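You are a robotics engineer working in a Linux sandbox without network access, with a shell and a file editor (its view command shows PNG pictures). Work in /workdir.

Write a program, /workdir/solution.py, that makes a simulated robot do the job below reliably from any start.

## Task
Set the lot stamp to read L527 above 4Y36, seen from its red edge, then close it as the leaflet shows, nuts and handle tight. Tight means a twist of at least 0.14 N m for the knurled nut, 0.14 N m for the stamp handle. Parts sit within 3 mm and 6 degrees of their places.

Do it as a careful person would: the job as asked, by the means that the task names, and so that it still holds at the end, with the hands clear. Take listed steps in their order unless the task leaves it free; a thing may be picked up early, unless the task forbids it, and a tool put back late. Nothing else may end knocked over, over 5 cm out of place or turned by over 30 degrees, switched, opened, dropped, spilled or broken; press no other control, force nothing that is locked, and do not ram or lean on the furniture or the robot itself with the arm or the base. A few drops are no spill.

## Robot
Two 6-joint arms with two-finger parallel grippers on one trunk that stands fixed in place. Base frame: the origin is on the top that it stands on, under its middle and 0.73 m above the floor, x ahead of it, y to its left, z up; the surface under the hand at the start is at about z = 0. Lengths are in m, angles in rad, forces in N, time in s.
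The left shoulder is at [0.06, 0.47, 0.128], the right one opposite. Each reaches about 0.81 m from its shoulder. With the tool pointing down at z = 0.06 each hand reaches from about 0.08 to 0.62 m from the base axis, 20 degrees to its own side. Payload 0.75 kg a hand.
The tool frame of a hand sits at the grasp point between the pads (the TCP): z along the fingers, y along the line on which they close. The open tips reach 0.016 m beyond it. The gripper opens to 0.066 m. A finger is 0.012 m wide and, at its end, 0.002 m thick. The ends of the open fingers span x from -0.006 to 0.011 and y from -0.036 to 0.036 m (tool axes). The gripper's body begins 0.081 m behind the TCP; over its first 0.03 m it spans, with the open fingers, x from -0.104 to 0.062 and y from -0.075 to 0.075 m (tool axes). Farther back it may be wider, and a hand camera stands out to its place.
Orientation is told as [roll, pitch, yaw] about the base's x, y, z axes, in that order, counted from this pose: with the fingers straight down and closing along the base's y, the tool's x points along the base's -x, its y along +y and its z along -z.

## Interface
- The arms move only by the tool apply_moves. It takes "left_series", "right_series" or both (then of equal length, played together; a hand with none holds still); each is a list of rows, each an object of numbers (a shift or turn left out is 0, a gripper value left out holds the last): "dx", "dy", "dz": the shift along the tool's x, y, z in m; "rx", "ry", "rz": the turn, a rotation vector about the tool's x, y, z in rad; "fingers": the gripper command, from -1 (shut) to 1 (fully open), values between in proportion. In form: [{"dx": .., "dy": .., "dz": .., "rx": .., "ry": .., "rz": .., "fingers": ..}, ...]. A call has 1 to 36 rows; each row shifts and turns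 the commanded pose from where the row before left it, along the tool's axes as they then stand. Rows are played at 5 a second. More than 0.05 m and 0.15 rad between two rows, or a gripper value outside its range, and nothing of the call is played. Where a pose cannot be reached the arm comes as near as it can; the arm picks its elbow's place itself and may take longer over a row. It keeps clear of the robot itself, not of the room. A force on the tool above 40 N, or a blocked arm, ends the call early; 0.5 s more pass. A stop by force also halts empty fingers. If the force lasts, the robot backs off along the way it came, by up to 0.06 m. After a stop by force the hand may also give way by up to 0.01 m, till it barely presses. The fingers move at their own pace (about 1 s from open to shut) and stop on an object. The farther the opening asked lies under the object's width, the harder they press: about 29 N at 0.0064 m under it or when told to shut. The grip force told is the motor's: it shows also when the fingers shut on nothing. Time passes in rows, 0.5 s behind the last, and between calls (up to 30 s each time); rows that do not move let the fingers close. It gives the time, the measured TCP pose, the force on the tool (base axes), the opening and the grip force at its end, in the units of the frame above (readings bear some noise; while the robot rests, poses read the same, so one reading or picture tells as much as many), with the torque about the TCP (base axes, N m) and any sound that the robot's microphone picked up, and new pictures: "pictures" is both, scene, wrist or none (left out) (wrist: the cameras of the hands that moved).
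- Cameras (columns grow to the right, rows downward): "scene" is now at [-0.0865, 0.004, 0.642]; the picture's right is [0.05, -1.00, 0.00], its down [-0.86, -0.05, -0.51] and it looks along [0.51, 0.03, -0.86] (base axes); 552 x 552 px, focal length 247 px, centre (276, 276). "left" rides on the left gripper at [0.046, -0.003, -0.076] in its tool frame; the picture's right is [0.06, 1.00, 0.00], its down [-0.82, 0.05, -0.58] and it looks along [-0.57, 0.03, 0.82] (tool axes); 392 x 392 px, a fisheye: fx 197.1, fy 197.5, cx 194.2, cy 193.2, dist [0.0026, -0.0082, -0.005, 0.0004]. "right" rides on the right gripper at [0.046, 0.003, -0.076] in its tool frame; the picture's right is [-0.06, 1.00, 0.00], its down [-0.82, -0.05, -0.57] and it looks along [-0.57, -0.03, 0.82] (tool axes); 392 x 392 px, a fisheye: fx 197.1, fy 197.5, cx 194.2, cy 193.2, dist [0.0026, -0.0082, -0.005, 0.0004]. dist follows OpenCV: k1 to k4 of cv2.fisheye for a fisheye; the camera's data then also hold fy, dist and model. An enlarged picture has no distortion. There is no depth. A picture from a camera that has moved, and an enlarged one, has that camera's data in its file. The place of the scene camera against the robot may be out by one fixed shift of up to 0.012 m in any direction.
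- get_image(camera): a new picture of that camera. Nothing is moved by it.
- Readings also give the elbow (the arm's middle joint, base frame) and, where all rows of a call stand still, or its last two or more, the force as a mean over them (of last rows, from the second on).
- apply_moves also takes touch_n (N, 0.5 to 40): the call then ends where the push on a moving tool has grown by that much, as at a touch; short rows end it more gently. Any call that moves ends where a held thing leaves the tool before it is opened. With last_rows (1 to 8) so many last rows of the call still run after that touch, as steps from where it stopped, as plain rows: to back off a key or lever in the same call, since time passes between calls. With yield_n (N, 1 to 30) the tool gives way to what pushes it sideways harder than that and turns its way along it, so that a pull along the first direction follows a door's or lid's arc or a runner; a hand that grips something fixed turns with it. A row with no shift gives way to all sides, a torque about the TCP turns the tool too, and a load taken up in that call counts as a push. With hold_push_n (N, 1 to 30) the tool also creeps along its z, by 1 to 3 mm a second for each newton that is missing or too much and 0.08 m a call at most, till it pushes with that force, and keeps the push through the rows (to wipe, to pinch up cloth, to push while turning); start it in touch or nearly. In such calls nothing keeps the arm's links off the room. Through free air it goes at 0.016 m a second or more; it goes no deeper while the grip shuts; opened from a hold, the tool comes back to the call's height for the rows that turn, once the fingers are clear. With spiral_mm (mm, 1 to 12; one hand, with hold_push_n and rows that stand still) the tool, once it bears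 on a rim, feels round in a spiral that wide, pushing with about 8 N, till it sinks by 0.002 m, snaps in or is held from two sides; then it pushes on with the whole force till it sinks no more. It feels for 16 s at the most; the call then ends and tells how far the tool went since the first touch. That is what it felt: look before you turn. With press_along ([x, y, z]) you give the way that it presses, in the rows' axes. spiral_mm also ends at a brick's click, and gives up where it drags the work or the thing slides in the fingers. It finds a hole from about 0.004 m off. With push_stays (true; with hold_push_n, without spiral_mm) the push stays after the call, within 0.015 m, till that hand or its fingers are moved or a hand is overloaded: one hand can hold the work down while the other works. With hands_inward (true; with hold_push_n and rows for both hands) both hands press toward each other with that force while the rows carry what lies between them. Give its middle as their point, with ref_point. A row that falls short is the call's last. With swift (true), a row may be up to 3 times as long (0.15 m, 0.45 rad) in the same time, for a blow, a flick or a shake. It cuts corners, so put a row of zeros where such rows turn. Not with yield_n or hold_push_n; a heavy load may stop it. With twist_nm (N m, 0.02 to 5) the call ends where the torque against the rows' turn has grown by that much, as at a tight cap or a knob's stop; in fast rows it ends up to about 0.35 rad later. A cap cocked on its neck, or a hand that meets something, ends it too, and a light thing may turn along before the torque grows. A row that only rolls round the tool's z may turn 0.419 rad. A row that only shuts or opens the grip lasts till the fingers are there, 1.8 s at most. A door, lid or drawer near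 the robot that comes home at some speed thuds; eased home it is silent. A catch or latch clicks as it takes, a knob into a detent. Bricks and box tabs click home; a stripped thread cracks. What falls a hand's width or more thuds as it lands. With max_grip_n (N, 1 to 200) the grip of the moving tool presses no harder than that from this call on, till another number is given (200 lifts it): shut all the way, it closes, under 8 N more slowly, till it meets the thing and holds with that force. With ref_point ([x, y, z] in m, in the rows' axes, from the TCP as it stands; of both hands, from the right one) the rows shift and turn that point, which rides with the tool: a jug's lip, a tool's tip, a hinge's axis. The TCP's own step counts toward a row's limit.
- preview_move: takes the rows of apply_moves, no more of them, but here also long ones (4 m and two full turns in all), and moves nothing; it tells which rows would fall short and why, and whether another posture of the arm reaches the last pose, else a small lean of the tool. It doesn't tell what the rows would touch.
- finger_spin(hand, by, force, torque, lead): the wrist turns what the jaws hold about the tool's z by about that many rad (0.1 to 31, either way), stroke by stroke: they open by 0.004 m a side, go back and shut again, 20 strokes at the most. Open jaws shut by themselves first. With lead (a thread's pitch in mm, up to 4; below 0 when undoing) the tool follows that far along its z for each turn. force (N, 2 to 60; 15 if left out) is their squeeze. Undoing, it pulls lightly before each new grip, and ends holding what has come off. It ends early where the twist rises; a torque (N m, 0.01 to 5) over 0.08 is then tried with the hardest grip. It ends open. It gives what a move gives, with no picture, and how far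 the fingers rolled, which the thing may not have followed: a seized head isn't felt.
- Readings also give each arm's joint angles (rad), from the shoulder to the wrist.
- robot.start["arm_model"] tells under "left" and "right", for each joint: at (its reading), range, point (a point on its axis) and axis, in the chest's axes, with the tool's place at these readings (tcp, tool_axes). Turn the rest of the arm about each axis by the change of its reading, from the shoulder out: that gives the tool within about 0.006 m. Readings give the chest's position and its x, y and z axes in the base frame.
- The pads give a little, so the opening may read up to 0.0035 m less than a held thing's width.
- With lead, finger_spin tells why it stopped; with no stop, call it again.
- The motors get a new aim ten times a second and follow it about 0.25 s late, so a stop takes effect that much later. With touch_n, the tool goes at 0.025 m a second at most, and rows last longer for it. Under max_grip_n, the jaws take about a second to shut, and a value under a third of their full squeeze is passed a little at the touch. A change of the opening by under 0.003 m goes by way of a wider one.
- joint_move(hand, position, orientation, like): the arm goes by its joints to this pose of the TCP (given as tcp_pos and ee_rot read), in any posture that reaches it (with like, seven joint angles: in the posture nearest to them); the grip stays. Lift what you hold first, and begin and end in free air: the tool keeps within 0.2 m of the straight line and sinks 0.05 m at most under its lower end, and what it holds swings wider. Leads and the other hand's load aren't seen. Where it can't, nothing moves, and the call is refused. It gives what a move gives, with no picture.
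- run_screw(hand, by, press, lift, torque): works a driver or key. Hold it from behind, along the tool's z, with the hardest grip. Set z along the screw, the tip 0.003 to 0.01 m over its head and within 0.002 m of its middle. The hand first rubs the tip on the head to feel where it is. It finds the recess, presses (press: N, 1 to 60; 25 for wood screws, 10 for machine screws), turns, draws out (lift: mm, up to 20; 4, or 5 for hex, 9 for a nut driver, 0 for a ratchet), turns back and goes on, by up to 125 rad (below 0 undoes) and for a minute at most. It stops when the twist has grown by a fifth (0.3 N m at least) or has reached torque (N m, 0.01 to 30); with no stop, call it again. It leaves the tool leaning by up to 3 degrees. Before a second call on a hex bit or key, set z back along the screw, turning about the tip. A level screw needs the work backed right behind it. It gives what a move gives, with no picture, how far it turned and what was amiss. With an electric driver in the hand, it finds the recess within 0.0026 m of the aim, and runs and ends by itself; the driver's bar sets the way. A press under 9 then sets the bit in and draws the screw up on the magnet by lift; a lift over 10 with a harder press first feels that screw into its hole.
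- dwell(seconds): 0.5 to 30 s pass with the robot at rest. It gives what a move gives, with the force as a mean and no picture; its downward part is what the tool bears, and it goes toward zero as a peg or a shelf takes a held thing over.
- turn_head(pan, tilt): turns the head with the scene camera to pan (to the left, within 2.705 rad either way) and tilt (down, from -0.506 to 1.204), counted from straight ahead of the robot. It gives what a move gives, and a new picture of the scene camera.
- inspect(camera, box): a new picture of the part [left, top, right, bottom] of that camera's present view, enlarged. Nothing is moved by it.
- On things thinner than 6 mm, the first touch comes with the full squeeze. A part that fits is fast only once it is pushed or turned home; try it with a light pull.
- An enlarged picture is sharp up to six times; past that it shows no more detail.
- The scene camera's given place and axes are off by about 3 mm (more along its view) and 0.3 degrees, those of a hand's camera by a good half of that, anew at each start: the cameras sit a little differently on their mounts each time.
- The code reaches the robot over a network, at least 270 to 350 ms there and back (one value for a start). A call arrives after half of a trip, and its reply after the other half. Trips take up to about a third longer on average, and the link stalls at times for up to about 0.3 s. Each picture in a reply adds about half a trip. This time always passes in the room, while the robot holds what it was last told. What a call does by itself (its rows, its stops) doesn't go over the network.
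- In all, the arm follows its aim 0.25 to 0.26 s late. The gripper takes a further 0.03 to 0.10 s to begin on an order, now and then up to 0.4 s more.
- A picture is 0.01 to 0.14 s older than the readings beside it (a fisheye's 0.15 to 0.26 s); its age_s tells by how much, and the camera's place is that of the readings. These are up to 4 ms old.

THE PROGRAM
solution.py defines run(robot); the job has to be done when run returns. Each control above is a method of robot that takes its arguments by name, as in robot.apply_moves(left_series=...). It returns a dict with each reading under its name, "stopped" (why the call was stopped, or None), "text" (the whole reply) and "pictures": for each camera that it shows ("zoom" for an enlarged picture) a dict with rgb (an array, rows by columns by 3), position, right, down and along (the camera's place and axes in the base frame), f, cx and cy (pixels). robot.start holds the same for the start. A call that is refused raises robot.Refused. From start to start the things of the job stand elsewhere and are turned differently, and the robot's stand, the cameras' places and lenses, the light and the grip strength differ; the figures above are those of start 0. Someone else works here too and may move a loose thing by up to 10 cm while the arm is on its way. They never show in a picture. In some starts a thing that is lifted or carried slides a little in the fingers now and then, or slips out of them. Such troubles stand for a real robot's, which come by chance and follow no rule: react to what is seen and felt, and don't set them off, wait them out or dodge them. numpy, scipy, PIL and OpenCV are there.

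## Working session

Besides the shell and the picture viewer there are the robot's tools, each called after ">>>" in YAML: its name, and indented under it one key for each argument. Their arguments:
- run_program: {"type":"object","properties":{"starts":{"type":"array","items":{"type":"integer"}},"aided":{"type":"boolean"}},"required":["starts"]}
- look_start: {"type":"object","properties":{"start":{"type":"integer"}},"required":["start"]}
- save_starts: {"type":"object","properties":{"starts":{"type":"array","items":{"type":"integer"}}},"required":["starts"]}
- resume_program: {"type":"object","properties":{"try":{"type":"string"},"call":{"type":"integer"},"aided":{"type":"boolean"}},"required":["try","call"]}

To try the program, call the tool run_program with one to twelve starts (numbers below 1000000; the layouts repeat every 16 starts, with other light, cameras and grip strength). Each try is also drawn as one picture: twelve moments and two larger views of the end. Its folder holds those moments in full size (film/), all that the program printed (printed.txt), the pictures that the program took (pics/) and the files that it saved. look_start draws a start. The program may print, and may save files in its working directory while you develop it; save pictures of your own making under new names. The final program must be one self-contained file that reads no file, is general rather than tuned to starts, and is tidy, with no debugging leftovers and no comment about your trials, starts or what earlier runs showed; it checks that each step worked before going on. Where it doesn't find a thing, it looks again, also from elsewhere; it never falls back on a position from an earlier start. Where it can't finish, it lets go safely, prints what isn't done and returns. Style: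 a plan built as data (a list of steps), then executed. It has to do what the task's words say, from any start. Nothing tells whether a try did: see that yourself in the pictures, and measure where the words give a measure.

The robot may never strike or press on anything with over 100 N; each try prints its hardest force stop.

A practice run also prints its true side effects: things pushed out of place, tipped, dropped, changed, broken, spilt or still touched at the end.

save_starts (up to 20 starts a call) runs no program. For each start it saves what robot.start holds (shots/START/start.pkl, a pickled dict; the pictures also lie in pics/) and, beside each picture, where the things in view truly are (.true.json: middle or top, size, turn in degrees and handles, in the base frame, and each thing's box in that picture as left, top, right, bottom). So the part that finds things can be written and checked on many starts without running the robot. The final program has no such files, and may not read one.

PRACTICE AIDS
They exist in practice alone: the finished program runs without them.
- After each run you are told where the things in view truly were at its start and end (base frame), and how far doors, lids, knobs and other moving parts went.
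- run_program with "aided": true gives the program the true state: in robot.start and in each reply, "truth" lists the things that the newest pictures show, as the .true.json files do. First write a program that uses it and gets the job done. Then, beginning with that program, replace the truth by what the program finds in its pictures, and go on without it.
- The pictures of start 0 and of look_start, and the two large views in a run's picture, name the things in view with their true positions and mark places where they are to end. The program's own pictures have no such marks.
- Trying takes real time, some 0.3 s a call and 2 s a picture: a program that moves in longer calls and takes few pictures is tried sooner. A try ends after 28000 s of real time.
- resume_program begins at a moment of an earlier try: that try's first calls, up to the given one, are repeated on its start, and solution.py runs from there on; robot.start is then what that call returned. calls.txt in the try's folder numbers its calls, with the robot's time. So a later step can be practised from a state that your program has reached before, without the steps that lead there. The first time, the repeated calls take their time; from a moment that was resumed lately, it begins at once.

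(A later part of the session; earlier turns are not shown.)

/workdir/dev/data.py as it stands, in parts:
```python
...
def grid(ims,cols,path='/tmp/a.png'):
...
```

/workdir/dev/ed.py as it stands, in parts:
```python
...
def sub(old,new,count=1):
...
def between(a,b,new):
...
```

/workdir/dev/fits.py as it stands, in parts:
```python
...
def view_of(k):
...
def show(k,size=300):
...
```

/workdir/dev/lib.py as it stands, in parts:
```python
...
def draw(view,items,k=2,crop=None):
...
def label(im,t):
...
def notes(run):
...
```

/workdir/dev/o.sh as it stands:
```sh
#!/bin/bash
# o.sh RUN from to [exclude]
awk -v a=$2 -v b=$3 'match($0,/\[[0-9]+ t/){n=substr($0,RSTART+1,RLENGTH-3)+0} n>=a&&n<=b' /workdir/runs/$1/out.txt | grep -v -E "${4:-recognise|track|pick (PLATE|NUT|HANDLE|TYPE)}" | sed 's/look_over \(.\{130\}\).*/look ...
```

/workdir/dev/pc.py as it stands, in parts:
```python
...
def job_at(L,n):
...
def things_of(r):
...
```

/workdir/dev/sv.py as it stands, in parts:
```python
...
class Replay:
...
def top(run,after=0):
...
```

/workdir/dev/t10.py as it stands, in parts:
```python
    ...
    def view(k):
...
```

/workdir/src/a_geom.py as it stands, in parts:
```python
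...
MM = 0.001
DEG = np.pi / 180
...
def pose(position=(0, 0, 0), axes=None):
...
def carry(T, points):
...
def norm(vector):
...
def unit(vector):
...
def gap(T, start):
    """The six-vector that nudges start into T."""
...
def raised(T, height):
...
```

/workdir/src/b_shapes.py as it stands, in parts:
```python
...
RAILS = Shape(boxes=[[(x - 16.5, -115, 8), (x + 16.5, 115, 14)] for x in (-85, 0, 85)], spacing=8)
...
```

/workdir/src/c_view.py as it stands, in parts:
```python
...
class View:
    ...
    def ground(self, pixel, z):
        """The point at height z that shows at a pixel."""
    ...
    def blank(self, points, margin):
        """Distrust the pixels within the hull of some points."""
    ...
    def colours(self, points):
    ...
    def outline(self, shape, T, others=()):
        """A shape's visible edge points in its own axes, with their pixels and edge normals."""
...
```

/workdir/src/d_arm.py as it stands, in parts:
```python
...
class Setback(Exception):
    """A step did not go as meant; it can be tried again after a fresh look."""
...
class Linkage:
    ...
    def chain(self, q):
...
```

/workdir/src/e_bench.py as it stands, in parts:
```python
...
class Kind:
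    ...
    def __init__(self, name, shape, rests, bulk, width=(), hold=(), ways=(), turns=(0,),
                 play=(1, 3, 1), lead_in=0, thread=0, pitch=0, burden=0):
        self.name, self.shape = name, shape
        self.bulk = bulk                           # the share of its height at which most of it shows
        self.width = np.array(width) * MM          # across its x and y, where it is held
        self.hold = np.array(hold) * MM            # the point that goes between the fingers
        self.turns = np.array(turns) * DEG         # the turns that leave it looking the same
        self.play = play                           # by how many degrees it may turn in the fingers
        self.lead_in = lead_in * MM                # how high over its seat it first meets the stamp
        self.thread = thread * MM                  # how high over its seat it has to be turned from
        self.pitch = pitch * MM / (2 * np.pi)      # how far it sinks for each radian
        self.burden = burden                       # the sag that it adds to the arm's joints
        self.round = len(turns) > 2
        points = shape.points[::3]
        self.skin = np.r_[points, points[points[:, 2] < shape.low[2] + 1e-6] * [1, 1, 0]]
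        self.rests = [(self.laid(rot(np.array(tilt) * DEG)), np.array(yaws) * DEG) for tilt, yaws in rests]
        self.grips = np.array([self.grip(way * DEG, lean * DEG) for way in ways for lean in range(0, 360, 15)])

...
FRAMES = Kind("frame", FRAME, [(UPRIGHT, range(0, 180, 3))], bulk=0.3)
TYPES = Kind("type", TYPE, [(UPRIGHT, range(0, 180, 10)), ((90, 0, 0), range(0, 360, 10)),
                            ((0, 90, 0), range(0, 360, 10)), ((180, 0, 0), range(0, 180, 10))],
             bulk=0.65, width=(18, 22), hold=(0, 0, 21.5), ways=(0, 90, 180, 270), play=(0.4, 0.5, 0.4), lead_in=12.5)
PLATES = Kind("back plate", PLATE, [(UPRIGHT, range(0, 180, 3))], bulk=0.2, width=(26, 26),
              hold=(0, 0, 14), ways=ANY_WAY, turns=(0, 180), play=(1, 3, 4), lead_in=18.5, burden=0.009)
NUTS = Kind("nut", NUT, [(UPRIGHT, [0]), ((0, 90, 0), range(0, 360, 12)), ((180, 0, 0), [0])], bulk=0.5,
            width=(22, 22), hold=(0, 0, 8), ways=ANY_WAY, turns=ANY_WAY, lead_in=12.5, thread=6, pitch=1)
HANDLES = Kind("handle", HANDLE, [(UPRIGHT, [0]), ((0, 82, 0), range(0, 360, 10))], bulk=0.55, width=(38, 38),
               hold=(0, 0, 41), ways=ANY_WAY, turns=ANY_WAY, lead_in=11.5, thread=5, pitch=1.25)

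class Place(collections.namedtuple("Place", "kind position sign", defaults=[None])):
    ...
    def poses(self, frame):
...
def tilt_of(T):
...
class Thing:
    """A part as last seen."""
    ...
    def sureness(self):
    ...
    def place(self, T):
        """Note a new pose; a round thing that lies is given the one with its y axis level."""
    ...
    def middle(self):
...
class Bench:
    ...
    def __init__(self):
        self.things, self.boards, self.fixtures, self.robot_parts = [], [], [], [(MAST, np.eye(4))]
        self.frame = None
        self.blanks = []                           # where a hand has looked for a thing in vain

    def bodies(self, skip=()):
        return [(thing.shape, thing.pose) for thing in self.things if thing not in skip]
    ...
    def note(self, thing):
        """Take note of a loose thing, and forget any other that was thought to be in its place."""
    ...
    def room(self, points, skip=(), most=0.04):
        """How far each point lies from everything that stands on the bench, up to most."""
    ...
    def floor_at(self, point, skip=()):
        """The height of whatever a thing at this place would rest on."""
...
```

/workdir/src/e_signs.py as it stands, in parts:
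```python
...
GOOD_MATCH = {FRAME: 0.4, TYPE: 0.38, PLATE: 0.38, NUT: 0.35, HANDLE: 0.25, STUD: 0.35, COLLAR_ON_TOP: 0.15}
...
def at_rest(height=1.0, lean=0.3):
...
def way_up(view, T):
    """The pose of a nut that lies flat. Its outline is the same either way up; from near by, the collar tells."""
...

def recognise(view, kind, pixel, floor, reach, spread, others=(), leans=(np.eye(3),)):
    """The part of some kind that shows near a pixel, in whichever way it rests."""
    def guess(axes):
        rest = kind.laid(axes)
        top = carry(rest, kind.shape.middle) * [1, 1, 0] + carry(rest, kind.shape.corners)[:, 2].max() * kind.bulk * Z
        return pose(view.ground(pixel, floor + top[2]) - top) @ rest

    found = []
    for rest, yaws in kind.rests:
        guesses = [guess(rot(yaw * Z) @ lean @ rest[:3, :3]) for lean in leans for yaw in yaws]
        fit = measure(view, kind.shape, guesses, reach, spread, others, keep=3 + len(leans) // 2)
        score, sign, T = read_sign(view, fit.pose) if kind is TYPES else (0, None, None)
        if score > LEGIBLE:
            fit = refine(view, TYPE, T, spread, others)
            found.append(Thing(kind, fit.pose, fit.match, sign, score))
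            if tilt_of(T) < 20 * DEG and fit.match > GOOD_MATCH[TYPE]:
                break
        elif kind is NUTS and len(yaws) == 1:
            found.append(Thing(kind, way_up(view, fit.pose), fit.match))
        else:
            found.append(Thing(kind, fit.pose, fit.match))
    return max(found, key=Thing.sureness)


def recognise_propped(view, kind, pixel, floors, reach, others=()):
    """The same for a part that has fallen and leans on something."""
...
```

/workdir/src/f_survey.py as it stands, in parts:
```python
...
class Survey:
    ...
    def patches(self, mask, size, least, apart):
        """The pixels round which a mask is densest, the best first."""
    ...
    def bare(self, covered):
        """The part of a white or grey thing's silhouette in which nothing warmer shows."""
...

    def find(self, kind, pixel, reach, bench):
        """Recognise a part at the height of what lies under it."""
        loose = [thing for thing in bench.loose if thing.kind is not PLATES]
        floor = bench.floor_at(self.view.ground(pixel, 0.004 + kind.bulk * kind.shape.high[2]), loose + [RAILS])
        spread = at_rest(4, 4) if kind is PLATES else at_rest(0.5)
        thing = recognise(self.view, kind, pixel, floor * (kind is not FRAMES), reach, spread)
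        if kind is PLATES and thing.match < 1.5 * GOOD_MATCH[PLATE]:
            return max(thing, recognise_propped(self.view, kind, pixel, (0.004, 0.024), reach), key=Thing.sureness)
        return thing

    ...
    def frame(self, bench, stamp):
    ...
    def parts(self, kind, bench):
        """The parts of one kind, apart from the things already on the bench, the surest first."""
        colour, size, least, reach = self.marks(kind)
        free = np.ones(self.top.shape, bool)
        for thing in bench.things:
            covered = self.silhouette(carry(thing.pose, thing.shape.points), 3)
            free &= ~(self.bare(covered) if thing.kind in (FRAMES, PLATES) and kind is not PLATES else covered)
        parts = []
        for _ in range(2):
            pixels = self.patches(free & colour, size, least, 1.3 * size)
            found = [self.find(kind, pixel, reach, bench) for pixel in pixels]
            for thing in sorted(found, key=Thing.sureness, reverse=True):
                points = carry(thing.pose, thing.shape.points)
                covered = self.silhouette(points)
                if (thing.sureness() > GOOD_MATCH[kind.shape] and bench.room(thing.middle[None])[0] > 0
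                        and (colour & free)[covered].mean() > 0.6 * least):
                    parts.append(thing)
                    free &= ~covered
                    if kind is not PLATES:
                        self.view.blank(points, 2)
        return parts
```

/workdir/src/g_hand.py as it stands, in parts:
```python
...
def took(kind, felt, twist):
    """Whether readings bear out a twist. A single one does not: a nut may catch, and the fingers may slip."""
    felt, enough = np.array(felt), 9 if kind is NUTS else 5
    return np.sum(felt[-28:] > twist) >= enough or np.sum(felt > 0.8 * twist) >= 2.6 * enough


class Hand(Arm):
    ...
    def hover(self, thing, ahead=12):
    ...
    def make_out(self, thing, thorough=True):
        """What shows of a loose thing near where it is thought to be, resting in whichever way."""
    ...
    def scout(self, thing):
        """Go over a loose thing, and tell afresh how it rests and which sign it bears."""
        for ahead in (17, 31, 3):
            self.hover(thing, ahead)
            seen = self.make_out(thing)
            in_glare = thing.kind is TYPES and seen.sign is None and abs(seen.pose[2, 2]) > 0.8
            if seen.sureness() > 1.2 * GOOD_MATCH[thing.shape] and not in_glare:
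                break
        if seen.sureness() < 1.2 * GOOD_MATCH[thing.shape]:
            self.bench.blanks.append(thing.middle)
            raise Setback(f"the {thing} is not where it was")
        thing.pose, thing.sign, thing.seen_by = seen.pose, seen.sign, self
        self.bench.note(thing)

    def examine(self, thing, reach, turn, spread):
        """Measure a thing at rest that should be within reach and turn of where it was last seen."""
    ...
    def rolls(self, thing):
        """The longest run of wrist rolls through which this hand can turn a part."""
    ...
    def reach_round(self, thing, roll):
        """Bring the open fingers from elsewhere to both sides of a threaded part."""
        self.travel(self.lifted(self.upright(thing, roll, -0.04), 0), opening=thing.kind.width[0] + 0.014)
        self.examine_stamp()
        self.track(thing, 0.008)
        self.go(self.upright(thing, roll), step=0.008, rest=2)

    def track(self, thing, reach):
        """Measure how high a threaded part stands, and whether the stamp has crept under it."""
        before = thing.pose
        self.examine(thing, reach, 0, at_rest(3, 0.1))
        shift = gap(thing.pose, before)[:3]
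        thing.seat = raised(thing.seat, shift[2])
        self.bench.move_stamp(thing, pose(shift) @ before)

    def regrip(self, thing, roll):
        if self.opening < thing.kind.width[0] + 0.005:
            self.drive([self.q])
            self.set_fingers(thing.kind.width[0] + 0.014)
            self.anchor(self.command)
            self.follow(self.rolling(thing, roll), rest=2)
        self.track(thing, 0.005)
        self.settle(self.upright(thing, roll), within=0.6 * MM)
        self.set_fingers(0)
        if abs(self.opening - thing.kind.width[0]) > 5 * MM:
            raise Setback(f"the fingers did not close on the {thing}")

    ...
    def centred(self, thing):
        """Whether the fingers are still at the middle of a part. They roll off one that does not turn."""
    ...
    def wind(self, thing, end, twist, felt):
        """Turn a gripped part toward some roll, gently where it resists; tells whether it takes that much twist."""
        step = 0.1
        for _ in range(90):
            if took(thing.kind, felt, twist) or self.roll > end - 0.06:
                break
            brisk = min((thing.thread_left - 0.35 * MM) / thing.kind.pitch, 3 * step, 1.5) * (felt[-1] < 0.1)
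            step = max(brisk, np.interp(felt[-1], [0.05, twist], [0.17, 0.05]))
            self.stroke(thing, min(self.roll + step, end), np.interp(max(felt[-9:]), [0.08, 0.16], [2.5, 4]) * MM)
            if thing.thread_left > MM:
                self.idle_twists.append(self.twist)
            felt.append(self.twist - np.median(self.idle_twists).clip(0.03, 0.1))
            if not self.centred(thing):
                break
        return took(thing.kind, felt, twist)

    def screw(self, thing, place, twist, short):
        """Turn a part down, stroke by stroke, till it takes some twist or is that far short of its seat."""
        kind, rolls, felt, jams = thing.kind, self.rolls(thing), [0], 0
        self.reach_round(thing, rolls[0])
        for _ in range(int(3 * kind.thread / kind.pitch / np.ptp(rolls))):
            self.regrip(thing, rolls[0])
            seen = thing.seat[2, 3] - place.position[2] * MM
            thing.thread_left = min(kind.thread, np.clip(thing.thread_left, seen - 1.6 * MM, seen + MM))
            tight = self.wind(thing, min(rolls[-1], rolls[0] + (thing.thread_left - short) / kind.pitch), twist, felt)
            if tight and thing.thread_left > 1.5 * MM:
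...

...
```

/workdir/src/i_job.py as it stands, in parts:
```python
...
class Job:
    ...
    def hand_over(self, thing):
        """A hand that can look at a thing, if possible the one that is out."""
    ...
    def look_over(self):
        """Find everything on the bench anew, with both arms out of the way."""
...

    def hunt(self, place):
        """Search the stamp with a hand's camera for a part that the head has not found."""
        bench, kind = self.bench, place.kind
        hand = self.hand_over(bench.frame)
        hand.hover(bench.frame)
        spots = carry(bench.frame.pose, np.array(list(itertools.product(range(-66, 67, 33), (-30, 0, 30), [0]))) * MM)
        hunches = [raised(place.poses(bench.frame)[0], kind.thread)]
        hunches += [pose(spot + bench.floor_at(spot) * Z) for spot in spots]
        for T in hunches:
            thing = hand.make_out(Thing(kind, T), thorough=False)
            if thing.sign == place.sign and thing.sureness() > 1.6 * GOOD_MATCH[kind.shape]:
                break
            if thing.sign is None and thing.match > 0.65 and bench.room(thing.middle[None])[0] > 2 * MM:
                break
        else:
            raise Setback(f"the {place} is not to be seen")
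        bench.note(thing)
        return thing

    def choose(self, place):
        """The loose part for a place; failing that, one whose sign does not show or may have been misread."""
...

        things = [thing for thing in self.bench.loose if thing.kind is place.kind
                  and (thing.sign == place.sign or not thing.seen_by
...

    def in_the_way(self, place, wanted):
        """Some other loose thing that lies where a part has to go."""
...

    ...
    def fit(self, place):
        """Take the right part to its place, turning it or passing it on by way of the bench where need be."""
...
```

```bash
cd /workdir/dev; python3 - <<'E'
from ed import *
sub('''        step = 0.1
        for _ in range(90):''','''        step, begin = 0.1, len(felt)
        for _ in range(90):''')
sub('''            if not self.centred(thing):
                break
        return took''','''            slipped = max(felt[begin:]) > 0.16 and felt[-1] < 0.02
            if slipped or not self.centred(thing):
                break
        return took''')
sub('>= 2.6 * enough','>= enough + 7')
sub('''            self.regrip(thing, rolls[0])
''','''            self.regrip(thing, self.roll if self.roll < rolls[-1] - 0.8 else rolls[0])
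''')
sub('min(rolls[-1], rolls[0] + (thing.thread_left - short) / kind.pitch)','min(rolls[-1], self.roll + (thing.thread_left - short) / kind.pitch)')
sub('''        self.track(thing, 0.005)
''','''        self.track(thing)
''')
sub('self.track(thing, 0.008)','self.track(thing)')
between('    def track(self, thing, reach):','        shift = gap(thing.pose, before)[:3]','''    def track(self, thing):
        """Measure how high a threaded part stands, and whether the stamp has crept under it."""
        before = thing.pose
        self.examine(thing, 0.008, 0, at_rest(3, 0.1))
''')
E
cat > t86.py <<'E'
import sys
from sv import *
from pc import things_of
ims=[]
for run,k,name in [('022_start129',3,'five'),('022_start133',2,'five'),('022_start133',-2,'nut'),('022_start135',2,'letter l'),('022_start135',-1,'letter l'),('022_start143',-2,'handle')]:
    L=log(run);ns=[r['n'] for nm,_,r in L if nm=='turn_head'];n=ns[k]
    v=top(run,k%len(ns))
    c=[t for nm,_,r in L if r.get('n',0) in range(n,n+22) for t in things_of(r) if name in t['name']];t=min(c,key=lambda t:t['centre'][2])
    print(run,n,t['centre'],t['tilt'])
    ims.append(label(draw(v,[],1.3,(np.array(t['centre']),150)),run))
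grid(ims,3)
E
python3 t86.py
```

```text
022_start129 284 [0.081, -0.002, 0.014] 180
022_start133 214 [0.222, 0.068, 0.014] 180
022_start133 1282 [0.178, -0.016, 0.009] 38
022_start135 179 [0.226, -0.007, 0.022] 90
022_start135 678 [0.226, -0.007, 0.022] 90
022_start143 1502 [0.191, -0.18, 0.021] 99
```

View /tmp/a.png

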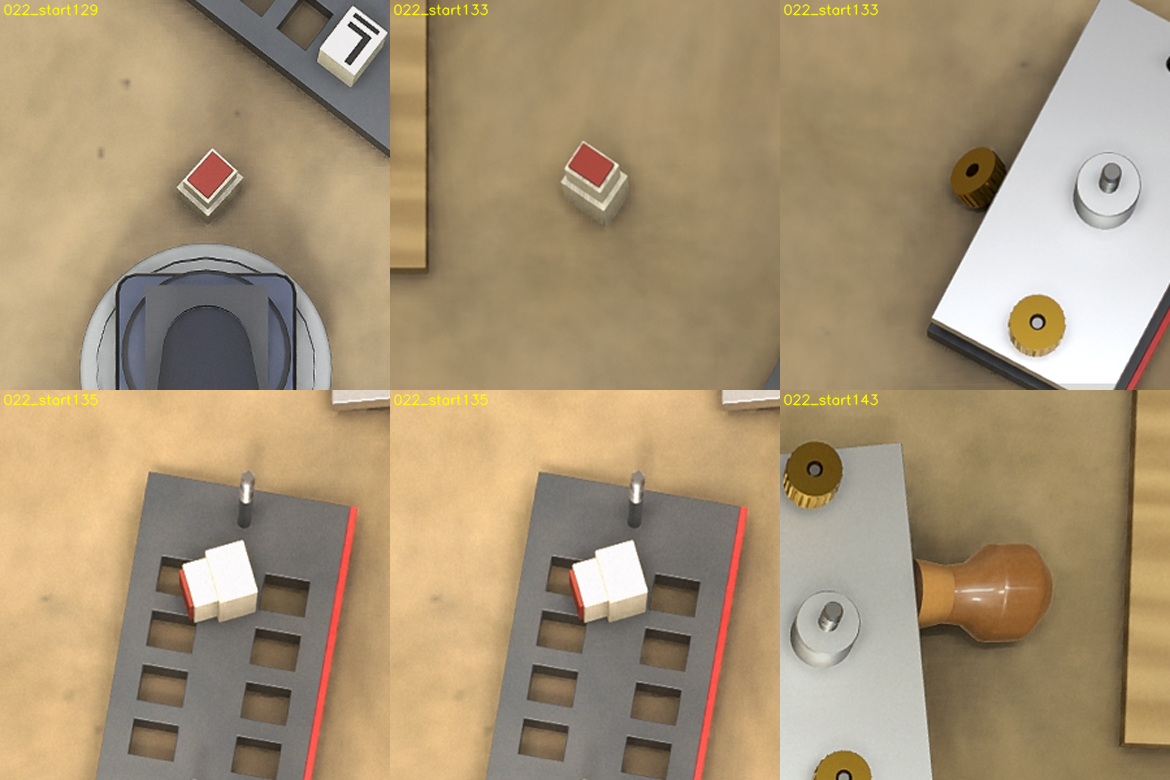

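```bash
cd /workdir/dev; for x in "022_start129 178 350" "022_start133 123 345" "022_start133 1060 1210" "022_start135 94 280" "022_start143 1271 1320"; do echo "# $x"; ./o.sh $x "recognise|track|pick (PLATE|NUT|HANDLE|TYPE)|look_over|take|examine_stamp|sits TYPE|wind|scout left type [0-9LYM] " | cut -c1-135 | head -14; done
```

```text
# 022_start129 178 350
[178] DROP type
Could not set the 5: the type has left the fingers.
[214] scout left type [261.  58.  12.] y170 t89 true three typ [263.  55.  11.] y170 t90
[214] first_leg type [261.  58.  12.] y170 t89 left c10.5 side 8 lean 44,45 [0.28 0.05]
[223] pick o16.8 F[ 0.   0.6 -5.3] M0.03[0.72 -0.00 0.27 | 0.00 -0.24 0.00]
[226] examine_held TYPE m0.77 n57 [-0.31 -0.02 -0.94 | 0.05 0.00 0.07]
[231] set_down done
[276] scout left type [177.   2.   6.] y-163 t85 true letter l  [135. -60.  15.] y52 t0
[349] scout left type [177.   2.   3.] y159 t84 true letter l  [135. -60.  15.] y52 t0
# 022_start133 123 345
[123] DROP type 5
Could not set the 5: the type 5 has left the fingers.
[162] scout left type [222.  66.  26.] y55 t1 true five type [222.  68.  14.] y-34 t180
[204] scout right type [118. -72.   6.] y-135 t86 true letter l  [141. -30.  15.] y-28 t0
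[243] scout left type [222.  65.  20.] y56 t1 true five type [222.  68.  14.] y-34 t180
[289] scout right type [159. -94.  10.] y-118 t90 true letter l  [141. -30.  15.] y-28 t0
[328] scout left type [216.  71.  17.] y55 t89 true five type [222.  68.  14.] y-34 t180
[328] first_leg type [216.  71.  17.] y55 t89 right c11.1 side 8 lean 44,45 [0.27 0.  ]
[340] pick o21.1 F[-1.2 -1.  -5.2] M-0.04[-1.24 -0.00 -1.40 | 63.69 -0.07 -63.59]
[342] DROP type
Could not set the 5: the type has left the fingers.
# 022_start133 1060 1210
== [1086] run the second nut down cpu 292
[1093] scout right nut [119. -83.  45.] y-118 t99  [105. -37.  42.] y55 t0
[1093] first_leg nut [119. -83.  45.] y-118 t99 right c67.4 side 8 lean 9,0 [ 0.26 -0.01]
Could not run the second nut down: the nut is not where it was.
[1129] scout right nut [111. -82.  29.] y-119 t99  [105. -37.  42.] y55 t0
[1166] scout right nut [114. -82.  38.] y-118 t99  [105. -37.  42.] y55 t0
[1166] first_leg nut [114. -82.  38.] y-118 t99 right c75.0 side 3 lean 21,30 [0.26 0.  ]
Could not run the second nut down: the nut is not where it was.
[1204] scout right nut [111. -81.  32.] y-119 t100  [105. -37.  42.] y55 t0
# 022_start135 94 280
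[94] DROP type L
Could not set the L: the type L has left the fingers.
[169] scout left type [164.  28.   6.] y-59 t79 true letter l  [226.  -7.  22.] y-71 t90
[250] scout left type [194.  17.  20.] y81 t0 true letter l  [226.  -7.  22.] y-71 t90
[259] scout left type [171.  22.   8.] y70 t93 true letter l  [226.  -7.  22.] y-71 t90
[261] sits False type true letter l  [226.  -7.  22.] y-71 t90
[267] scout left type [169.  20.   5.] y-67 t90 true letter l  [226.  -7.  22.] y-71 t90
[269] sits False type true letter l  [226.  -7.  22.] y-71 t90
[272] scout left type [161.  22.   6.] y81 t90 true letter l  [226.  -7.  22.] y-71 t90
# 022_start143 1271 1320
[1271] DROP handle
Could not screw the handle tight: the handle has left the fingers.
Could not screw the handle tight: the handle is not to be seen.
```

```bash
cd /workdir/dev; cat > t87.py <<'E'
from fits import *
L,N=notes('022_start133')
K=[k for k in N if k['n'] in range(150,163) and 'cam' in k]
print([(k['n'],round(k['match'],2),round(tilt_of(k['pose'])/DEG),round(k['pose'][2,3]/MM)) for k in K])
ims=[show(k,380) for k in ([k for k in K if k['n']==162 and tilt_of(k['pose'])>2.8][:1]+[max([k for k in K if k['n']==162],key=lambda k:k['match'])])]
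K=[k for k in N if k['n']==1093 and 'cam' in k];ims.append(show(max(K,key=lambda k:k['match']),380))
grid(ims,3)
E
python3 t87.py; grep -h "look_over" ../runs/022_start133/out.txt | sed -n 2p | tr ';' '\n' | tail -3
```

```text
[(156, np.float64(0.62), 1, -7), (156, np.float64(0.38), 90, 17), (156, np.float64(0.42), 89, 9), (156, np.float64(0.71), 180, 28), (159, np.float64(0.43), 2, -1), (159, np.float64(0.31), 90, 8), (159, np.float64(0.26), 90, 8), (159, np.float64(0.74), 180, 28), (162, np.float64(0.61), 1, -2), (162, np.float64(0.53), 91, 17), (162, np.float64(0.45), 90, 6), (162, np.float64(0.3), 179, 27), (162, np.float64(0.68), 1, 11), (162, np.float64(0.61), 89, 18), (162, np.float64(0.4), 90, 16), (162, np.float64(0.56), 179, 41)]
 type 8 [328. 246.  23.] y-90 t0
 type 4 [359. 414.  16.] y177 t0
 type [218.  69.  13.] y146 t180
```

View /tmp/a.png

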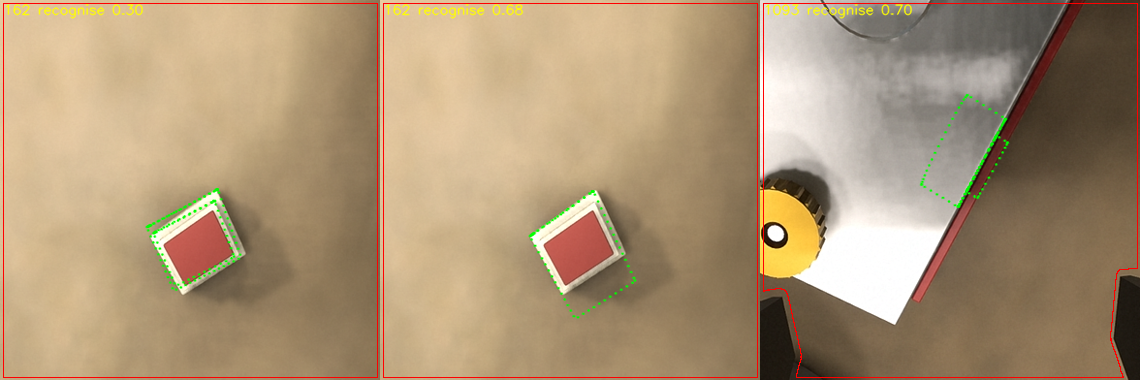

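```bash
cd /workdir/dev; cat > t88.py <<'E'
from fits import *
import collections
S=collections.defaultdict(list)
def feat(c):
    c=np.median(c,axis=0)+4;return np.log(c[0]/c[2]),np.log(c[0]/c[1]),c.mean()
for d in sorted(glob.glob('../runs/02[012]_*')):
    run=os.path.basename(d);L,N=notes(run);seen=collections.Counter()
    for k in N:
        if 'cam' in k and k['by'] in('pick','examine_stamp') and k['match']>0.5 and k['file']:
            seen[k['tag']]+=1
            if seen[k['tag']]%(4 if k['tag'] in('TYPE','FRAME') else 2)!=1: continue
            v=view_of(k);sh=globals()[k['tag']];P=sh.middle+0.5*(sh.points-sh.middle)
            S[k['tag']].append(feat(v.colours(carry(k['pose'],P))))
            if k['tag']=='TYPE':
                a=np.arange(12)*np.pi/6;S['around'].append(feat(v.colours(k['pose'][:3,3]+0.025*np.c_[np.cos(a),np.sin(a),0*a])))
            if k['tag']=='FRAME': S['red'].append(feat(v.colours(carry(k['pose'],np.c_[np.linspace(-70, 70, 30), np.full(30, -44.5), np.full(30, 13)] * MM))))
for k,v in S.items(): print(k,len(v),*np.percentile(v,[0,3,50,97,100],axis=0).T)
E
python3 t88.py
```

```text
TYPE 181 [0.   0.07 0.22 0.37 0.6 ] [-0.04  0.    0.06  0.15  0.22] [ 76.09  95.65 176.77 249.55 258.81]
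around 181 [0.09 0.34 0.5  0.65 0.68] [0.01 0.1  0.18 0.25 0.28] [ 60.63  83.68 116.38 166.8  189.55]
FRAME 157 [-0.05 -0.    0.13  0.3   0.41] [-0.04 -0.02  0.05  0.14  0.16] [ 37.65  49.81  88.33 136.75 144.49]
red 157 [0.11 0.5  0.8  1.17 1.37] [0.04 0.42 0.7  1.02 1.24] [ 55.13  77.13 128.67 183.95 211.89]
PLATE 270 [-0.14 -0.04  0.06  0.6   0.95] [-0.06 -0.03  0.03  0.32  0.39] [ 39.13  48.92 165.72 258.42 258.78]
NUT 85 [1.08 1.31 1.54 1.94 2.34] [0.17 0.24 0.32 0.43 0.46] [ 27.28  33.04  59.65 103.52 128.29]
HANDLE 30 [0.7  0.73 0.92 1.05 1.16] [0.29 0.3  0.38 0.43 0.44] [ 57.74  64.98 103.38 142.92 180.03]
```

```bash
cd /workdir/dev; python3 - <<'E'
from ed import *
between('''        elif kind is NUTS and len(yaws) == 1:''','''    return max(found, key=Thing.sureness)


def recognise_propped''','''        else:
            T = way_up(view, fit.pose) if kind is NUTS and len(yaws) == 1 else fit.pose
            found.append(Thing(kind, T, fit.match * credence(view, kind, fit)))
''')
sub('''def recognise(view, kind,''','''def credence(view, kind, fit):
    """A factor on a fit's match, for how much of the part shows and whether its colours are right."""
    T, shape = fit.pose, kind.shape
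    factor = min(1, 0.35 + fit.count / max(1, len(view.outline(shape, T)[0])))
    if kind is TYPES and unit(view.eye - T[:3, 3]) @ T[:3, 2] < -0.4:
        red, green, _ = view.colours(T[None, :3, 3])[0]
        return factor * (1.4 if red > 1.55 * green else 0.7)
    _, green, blue = np.median(view.colours(carry(T, (shape.points + shape.middle) / 2)), axis=0)
    return factor * (1 if green > kind.yellow * blue else 0.3)


def recognise(view, kind,''')
sub('play=(1, 3, 1), lead_in=0, thread=0, pitch=0, burden=0):','play=(1, 3, 1), lead_in=0, thread=0, pitch=0, burden=0, yellow=0):')
sub('''        self.round = len(turns) > 2
''','''        self.yellow = yellow                       # the least ratio of green to blue in its colour
        self.round = len(turns) > 2
''')
sub('lead_in=12.5, thread=6, pitch=1)','lead_in=12.5, thread=6, pitch=1, yellow=1.6)')
sub('lead_in=11.5, thread=5, pitch=1.25)','lead_in=11.5, thread=5, pitch=1.25, yellow=1.25)')
between('''        for ahead in (17, 31, 3):''','''        if seen.sureness() < 1.2 * GOOD_MATCH[thing.shape]:''','''        seen = Thing(thing.kind, thing.pose)
        for ahead in (17, 31, 3):
            self.hover(thing, ahead)
            seen = max(seen, self.make_out(thing), key=Thing.sureness)
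            in_glare = thing.kind is TYPES and abs(seen.pose[2, 2]) > 0.8 and seen.sureness() < 0.95
            if seen.sureness() > 1.2 * GOOD_MATCH[thing.shape] and not in_glare:
                break
''')
sub('''        self.blanks = []                           # where a hand has looked for a thing in vain
''','''        self.blanks = []                           # where a hand has looked for a thing in vain
        self.hunches = {}                          # of each kind, things of which the head saw only the colour
''')
between('''    def find(self, kind, pixel, reach, bench):''','''        spread = at_rest(4, 4) if kind is PLATES''','''    def floor(self, kind, pixel, bench, skip=()):
        """The height of what lies under a part that shows at a pixel."""
        loose = [thing for thing in bench.loose if thing.kind is not PLATES]
        return bench.floor_at(self.view.ground(pixel, 0.004 + kind.bulk * kind.shape.high[2]), [*loose, *skip, RAILS])

    def find(self, kind, pixel, reach, bench):
        floor = self.floor(kind, pixel, bench)
''')
sub('''            free &= ~(self.bare(covered) if thing.kind in (FRAMES, PLATES) and kind is not PLATES else covered)
''','''            if thing.kind is FRAMES and kind is TYPES:
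                covered &= self.view.smooth[..., 1] < 1.5 * np.percentile(self.view.smooth[covered, 1], 40)
            free &= ~(self.bare(covered) if thing.kind in (FRAMES, PLATES) and kind is not PLATES else covered)
''')
sub('''                        self.view.blank(points, 2)
        return parts
''','''                        self.view.blank(points, 2)
        pixels = itertools.islice(self.patches(free & colour, size, 0.3 * least, 1.3 * size), 3)
        bench.hunches[kind] = [hunch for pixel in pixels for hunch in self.hunches(kind, pixel, bench)]
        return parts

    def hunches(self, kind, pixel, bench):
        """Things that could show at a pixel: beside the stamp, or on it."""
        half = min(kind.shape.middle[2], 0.015)
        floors = {self.floor(kind, pixel, bench, skip) for skip in (bench.things, ())}
        return [Thing(kind, raised(pose(self.view.ground(pixel, floor + half)), -half)) for floor in sorted(floors)]
''')
between('''    def hunt(self, place):''','''    def choose(self, place):''','''    def hunt(self, place):
        """Search with a hand's camera for parts that the head has not made out; yields whenever one turns up."""
        bench, kind = self.bench, place.kind
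        while bench.hunches.get(kind):
            hunch = bench.hunches[kind].pop(0)
            with contextlib.suppress(Setback):
                yield self.hand_over(hunch).scout(hunch)
        hand = self.hand_over(bench.frame)
        hand.hover(bench.frame)
        spots = carry(bench.frame.pose, np.array(list(itertools.product(range(-66, 67, 33), (-30, 0, 30), [0]))) * MM)
        seat = raised(place.poses(bench.frame)[0], kind.thread)
        for T in [seat] + [pose(spot + bench.floor_at(spot) * Z) for spot in spots]:
            thing = hand.make_out(Thing(kind, T), thorough=False)
            if thing.sureness() > 1.6 * GOOD_MATCH[kind.shape] and bench.room(thing.middle[None])[0] > -4 * MM:
                yield bench.note(thing)

''')
between('''        things = [thing for thing in self.bench.loose if thing.kind is place.kind''','''    def in_the_way''','''        for _ in itertools.chain([None], self.hunt(place)):
            things = [thing for thing in self.bench.loose if thing.kind is place.kind
                      and (thing.sign == place.sign or not thing.seen_by
                           or thing.sign is None and tilt_of(thing.pose) > 30 * DEG)]
            if things:
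                return min(things, key=rank)
        raise Setback(f"the {place} is not to be seen")

''')
E
cat > t89.py <<'E'
import sys
from sv import *
import pc
from pc import things_of,job_at
for run in sys.argv[1:]:
  L=log(run);ns=[r['n'] for nm,_,r in L if nm=='turn_head'];prev=None
  for k,n in enumerate(ns):
    T={};[T.setdefault((t['name'],tuple(np.round(t['centre'],2))),t) for nm,_,r in L if r.get('n',0) in range(n,n+20) and nm!='apply_moves' for t in things_of(r)]
    if set(T)==prev: continue
    prev=set(T);T=list(T.values())
    J=job_at(L,n-1);b=J.bench;b.hunches={}
    for h in J.hands:h.park=lambda *a:None
    J.robot=Replay(run,k);J.look_over()
    out=[]
    for u in T:
        kind=next((q for q in(TYPES,NUTS,PLATES,HANDLES) if q.name in u['name']),None)
        if kind and min([norm(t.middle-u['centre']) for t in b.things if t.kind is kind],default=1)>0.016:
            d=[norm(t.middle-u['centre'])/MM for t in b.hunches.get(kind,[])]
            out.append('MISS %s t%s hunch %s'%(u['name'],u['tilt'],np.round(d)))
    for t in b.loose:
        if min([norm(t.middle-u['centre']) for u in T if t.kind.name in u['name']],default=1)>0.016: out.append('FALSE %s %s'%(t,(t.middle/MM).round()))
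    print(run[9:],n,sum(map(len,b.hunches.values())),*out,end=' | ',flush=True)
E
(python3 t89.py 022_start1{29,33,35,28,30,31} > /tmp/o1.txt 2>&1 & python3 t89.py 022_start1{43,32,36,38,39,40} > /tmp/o2.txt 2>&1; wait); cat /tmp/o1.txt /tmp/o2.txt
```

```text
Still running in the background as job /tmp/bash_jobs.1000/542ed2a3c22c (pid 10520).
```

```bash
cat /tmp/bash_jobs.1000/542ed2a3c22c/rc 2>/dev/null; ps aux | grep python | head; echo; cat /tmp/o1.txt | head -100; echo ------; cat /tmp/o2.txt | head -100
```

```text
agent    10555  0.0  0.0   4320  2652 ?        S    11:18   0:00 grep python

129 9 15 FALSE type 9 [380. 234.  23.] | 129 145 13 MISS five type t180 hunch [ 5. 85. 81. 96. 92.] FALSE type 9 [382. 234.  23.] | 129 191 13 MISS five type t180 hunch [ 5. 96. 92. 85. 81.] FALSE type M [298. 353.  23.] FALSE type 8 [382. 294.  23.] FALSE type 9 [382. 234.  23.] | 129 284 13 MISS five type t180 hunch [ 6. 85. 81. 96. 92.] FALSE type M [298. 353.  23.] FALSE type 8 [382. 294.  23.] FALSE type 9 [382. 234.  23.] | 129 358 13 MISS five type t180 hunch [  6.  97.  92. 145. 139.] FALSE type 9 [382. 234.  23.] | 129 527 13 MISS five type t180 hunch [  5.  96.  92. 145. 139.] FALSE type M [298. 353.  23.] FALSE type 8 [382. 294.  23.] FALSE type 9 [382. 234.  23.] | 133 9 14 FALSE type 9 [333. 186.  23.] FALSE type 8 [333. 246.  23.] | 133 134 13 FALSE type 9 [329. 187.  23.] FALSE type 8 [329. 247.  23.] | 133 214 13 FALSE type M [243. 306.  24.] FALSE type 9 [328. 186.  23.] FALSE type 8 [328. 246.  23.] | 133 353 14 FALSE type 9 [328. 187.  23.] FALSE type 8 [328. 246.  23.] | 133 719 13 FALSE type 9 [328. 187.  23.] FALSE type 8 [328. 246.  23.] | 133 802 13 MISS knurled nut t42 hunch [  5. 414. 395.] FALSE type 9 [328. 186.  23.] FALSE type 8 [328. 246.  23.]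 | 133 1103 13 MISS knurled nut t38 hunch [  5. 414. 401.] FALSE type 9 [328. 187.  23.] FALSE type 8 [328. 246.  23.] | 133 1139 13 MISS knurled nut t38 hunch [  5. 414. 396.] FALSE type M [243. 306.  23.] FALSE type 9 [328. 186.  23.] FALSE type 8 [328. 246.  23.] | 133 1213 13 MISS knurled nut t38 hunch [  5. 414. 392.] FALSE type 9 [328. 187.  23.] FALSE type 8 [328. 246.  23.] | 133 1282 13 MISS knurled nut t38 hunch [  5. 414. 401.] FALSE type M [243. 306.  24.] FALSE type 9 [328. 187.  23.] FALSE type 8 [328. 246.  23.] | 135 9 9 FALSE type 9 [335. 286.  24.] | 135 105 9 FALSE type 9 [337. 286.  24.] | 135 179 9 FALSE type 8 [337. 346.  24.] FALSE type M [252. 406.  24.] FALSE type 9 [337. 286.  24.] | 135 394 9 FALSE type 9 [338. 286.  24.] | 135 586 9 FALSE type 8 [338. 346.  24.] FALSE type M [252. 406.  24.] FALSE type 9 [337. 286.  24.] | 128 9 10 FALSE type 8 [332. 245.  23.] | 128 197 11 | 128 501 10 FALSE type 8 [329. 248.  23.] | 128 593 10 FALSE type 8 [330. 249.  23.] | 128 667 10 | 128 1187 10 MISS stamp handle t0 hunch [ 55.  88. 100.] FALSE type 8 [329. 248.  23.] | 130 9 12 FALSE type 8 [381. 294.  23.] FALSE type 9 [381. 234.  23.] | 130 234 12 FALSE type 8 [382. 295.  23.] FALSE type 9 [382. 235.  23.] | 130 282 12 FALSE type M [299. 356.  23.] FALSE type 8 [384. 296.  23.] FALSE type 9 [383. 236.  24.] | 130 581 11 MISS knurled nut t0 hunch [  6. 343. 531.] FALSE type 8 [383. 294.  23.] FALSE type 9 [383. 234.  24.] | 130 655 10 FALSE type 9 [384. 237.  24.] | 130 1118 12 FALSE type 9 [384. 236.  24.] | 131 9 13 | 131 269 12 FALSE type 8 [384. 345.  24.] | ------
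143 9 11 FALSE type 9 [282. 184.  23.] FALSE type 8 [282. 243.  24.] | 143 120 11 FALSE type 9 [283. 188.  23.] FALSE type 8 [283. 248.  24.] | 143 360 11 FALSE type 9 [282. 186.  23.] FALSE type 8 [281. 246.  24.] | 143 635 11 FALSE type 9 [282. 186.  23.] FALSE type 8 [281. 246.  24.] | 143 721 11 FALSE type 9 [282. 186.  23.] FALSE type 8 [281. 246.  24.] | 143 1281 11 MISS stamp handle t99 hunch [ 15.  27.  56. 121.] FALSE type 9 [281. 186.  23.] FALSE type 8 [281. 246.  24.] | 143 1326 11 MISS stamp handle t99 hunch [ 15.  27.  56. 122.] FALSE type 9 [281. 186.  23.] FALSE type M [196. 306.  24.] FALSE type 8 [281. 246.  24.] | 143 1415 11 MISS stamp handle t99 hunch [ 15.  27.  55. 121.] FALSE type 9 [282. 186.  23.] FALSE type 8 [281. 246.  24.] | 143 1502 11 MISS stamp handle t99 hunch [ 15.  27.  56. 118.] FALSE type 9 [282. 186.  23.] FALSE type M [197. 306.  24.] FALSE type 8 [281. 246.  24.] | 132 9 11 | 132 209 11 | 132 370 10 | 132 692 11 | 132 1104 11 FALSE type 8 [381. 299.  23.] | 136 9 9 | 136 212 10 | 136 447 10 FALSE type 9 [280. 232.  23.] | 136 957 10 FALSE type 9 [281. 232.  23.] | 138 9 12 FALSE type 8 [386. 295.  24.] FALSE type 9 [385. 235.  24.] | 138 281 11 FALSE type 8 [386. 298.  24.] FALSE type 9 [386. 237.  24.] | 138 509 11 FALSE type 8 [386. 298.  24.] FALSE type 9 [386. 237.  24.] | 138 605 12 FALSE type 8 [386. 298.  24.] FALSE type 9 [386. 237.  24.] | 138 647 12 MISS knurled nut t90 hunch [493. 502. 456.] FALSE type M [300. 358.  24.] FALSE type 8 [386. 298.  24.] FALSE type 9 [386. 237.  24.] | 138 689 10 MISS knurled nut t90 hunch [493. 502. 457.] FALSE type M [300. 358.  24.] FALSE type 8 [386. 298.  24.] FALSE type 9 [386. 237.  24.] | 139 9 12 | 139 105 12 | 139 148 12 FALSE type 9 [382. 282.  23.] FALSE type 8 [382. 342.  23.]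 FALSE type M [297. 402.  23.] | 139 556 8 | 139 785 8 | 139 1171 8 | 140 9 11 | 140 259 10 | 140 302 10 FALSE type M [245. 355.  24.] | 140 479 10 FALSE type 8 [329. 291.  24.] | 140 565 11 FALSE type 8 [328. 291.  24.] | 140 1037 11 | 
```

```bash
cd /workdir; wc src/*; cat dev/t89.py; cat mk.sh
```

```text
    84    225   1768 src/a_geom.py
   151   1162   8324 src/b_shapes.py
   178   1079   8943 src/c_view.py
   290   1647  14246 src/d_arm.py
   177   1086   8539 src/e_bench.py
   142    964   7900 src/e_signs.py
   204   1283  11303 src/f_survey.py
   490   3091  25650 src/g_hand.py
   107    788   6314 src/h_route.py
   260   1342  12223 src/i_job.py
  2083  12667 105210 total
import sys
from sv import *
import pc
from pc import things_of,job_at
for run in sys.argv[1:]:
  L=log(run);ns=[r['n'] for nm,_,r in L if nm=='turn_head'];prev=None
  for k,n in enumerate(ns):
    T={};[T.setdefault((t['name'],tuple(np.round(t['centre'],2))),t) for nm,_,r in L if r.get('n',0) in range(n,n+20) and nm!='apply_moves' for t in things_of(r)]
    if set(T)==prev: continue
    prev=set(T);T=list(T.values())
    J=job_at(L,n-1);b=J.bench;b.hunches={}
    for h in J.hands:h.park=lambda *a:None
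    J.robot=Replay(run,k);J.look_over()
    out=[]
    for u in T:
        kind=next((q for q in(TYPES,NUTS,PLATES,HANDLES) if q.name in u['name']),None)
        if kind and min([norm(t.middle-u['centre']) for t in b.things if t.kind is kind],default=1)>0.016:
            d=[norm(t.middle-u['centre'])/MM for t in b.hunches.get(kind,[])]
            out.append('MISS %s t%s hunch %s'%(u['name'],u['tilt'],np.round(d)))
    for t in b.loose:
        if min([norm(t.middle-u['centre']) for u in T if t.kind.name in u['name']],default=1)>0.016: out.append('FALSE %s %s'%(t,(t.middle/MM).round()))
    print(run[9:],n,sum(map(len,b.hunches.values())),*out,end=' | ',flush=True)
#!/bin/sh
cd /workdir; cat src/*.py "$@" > solution.py; python3 -m py_compile solution.py; date
```

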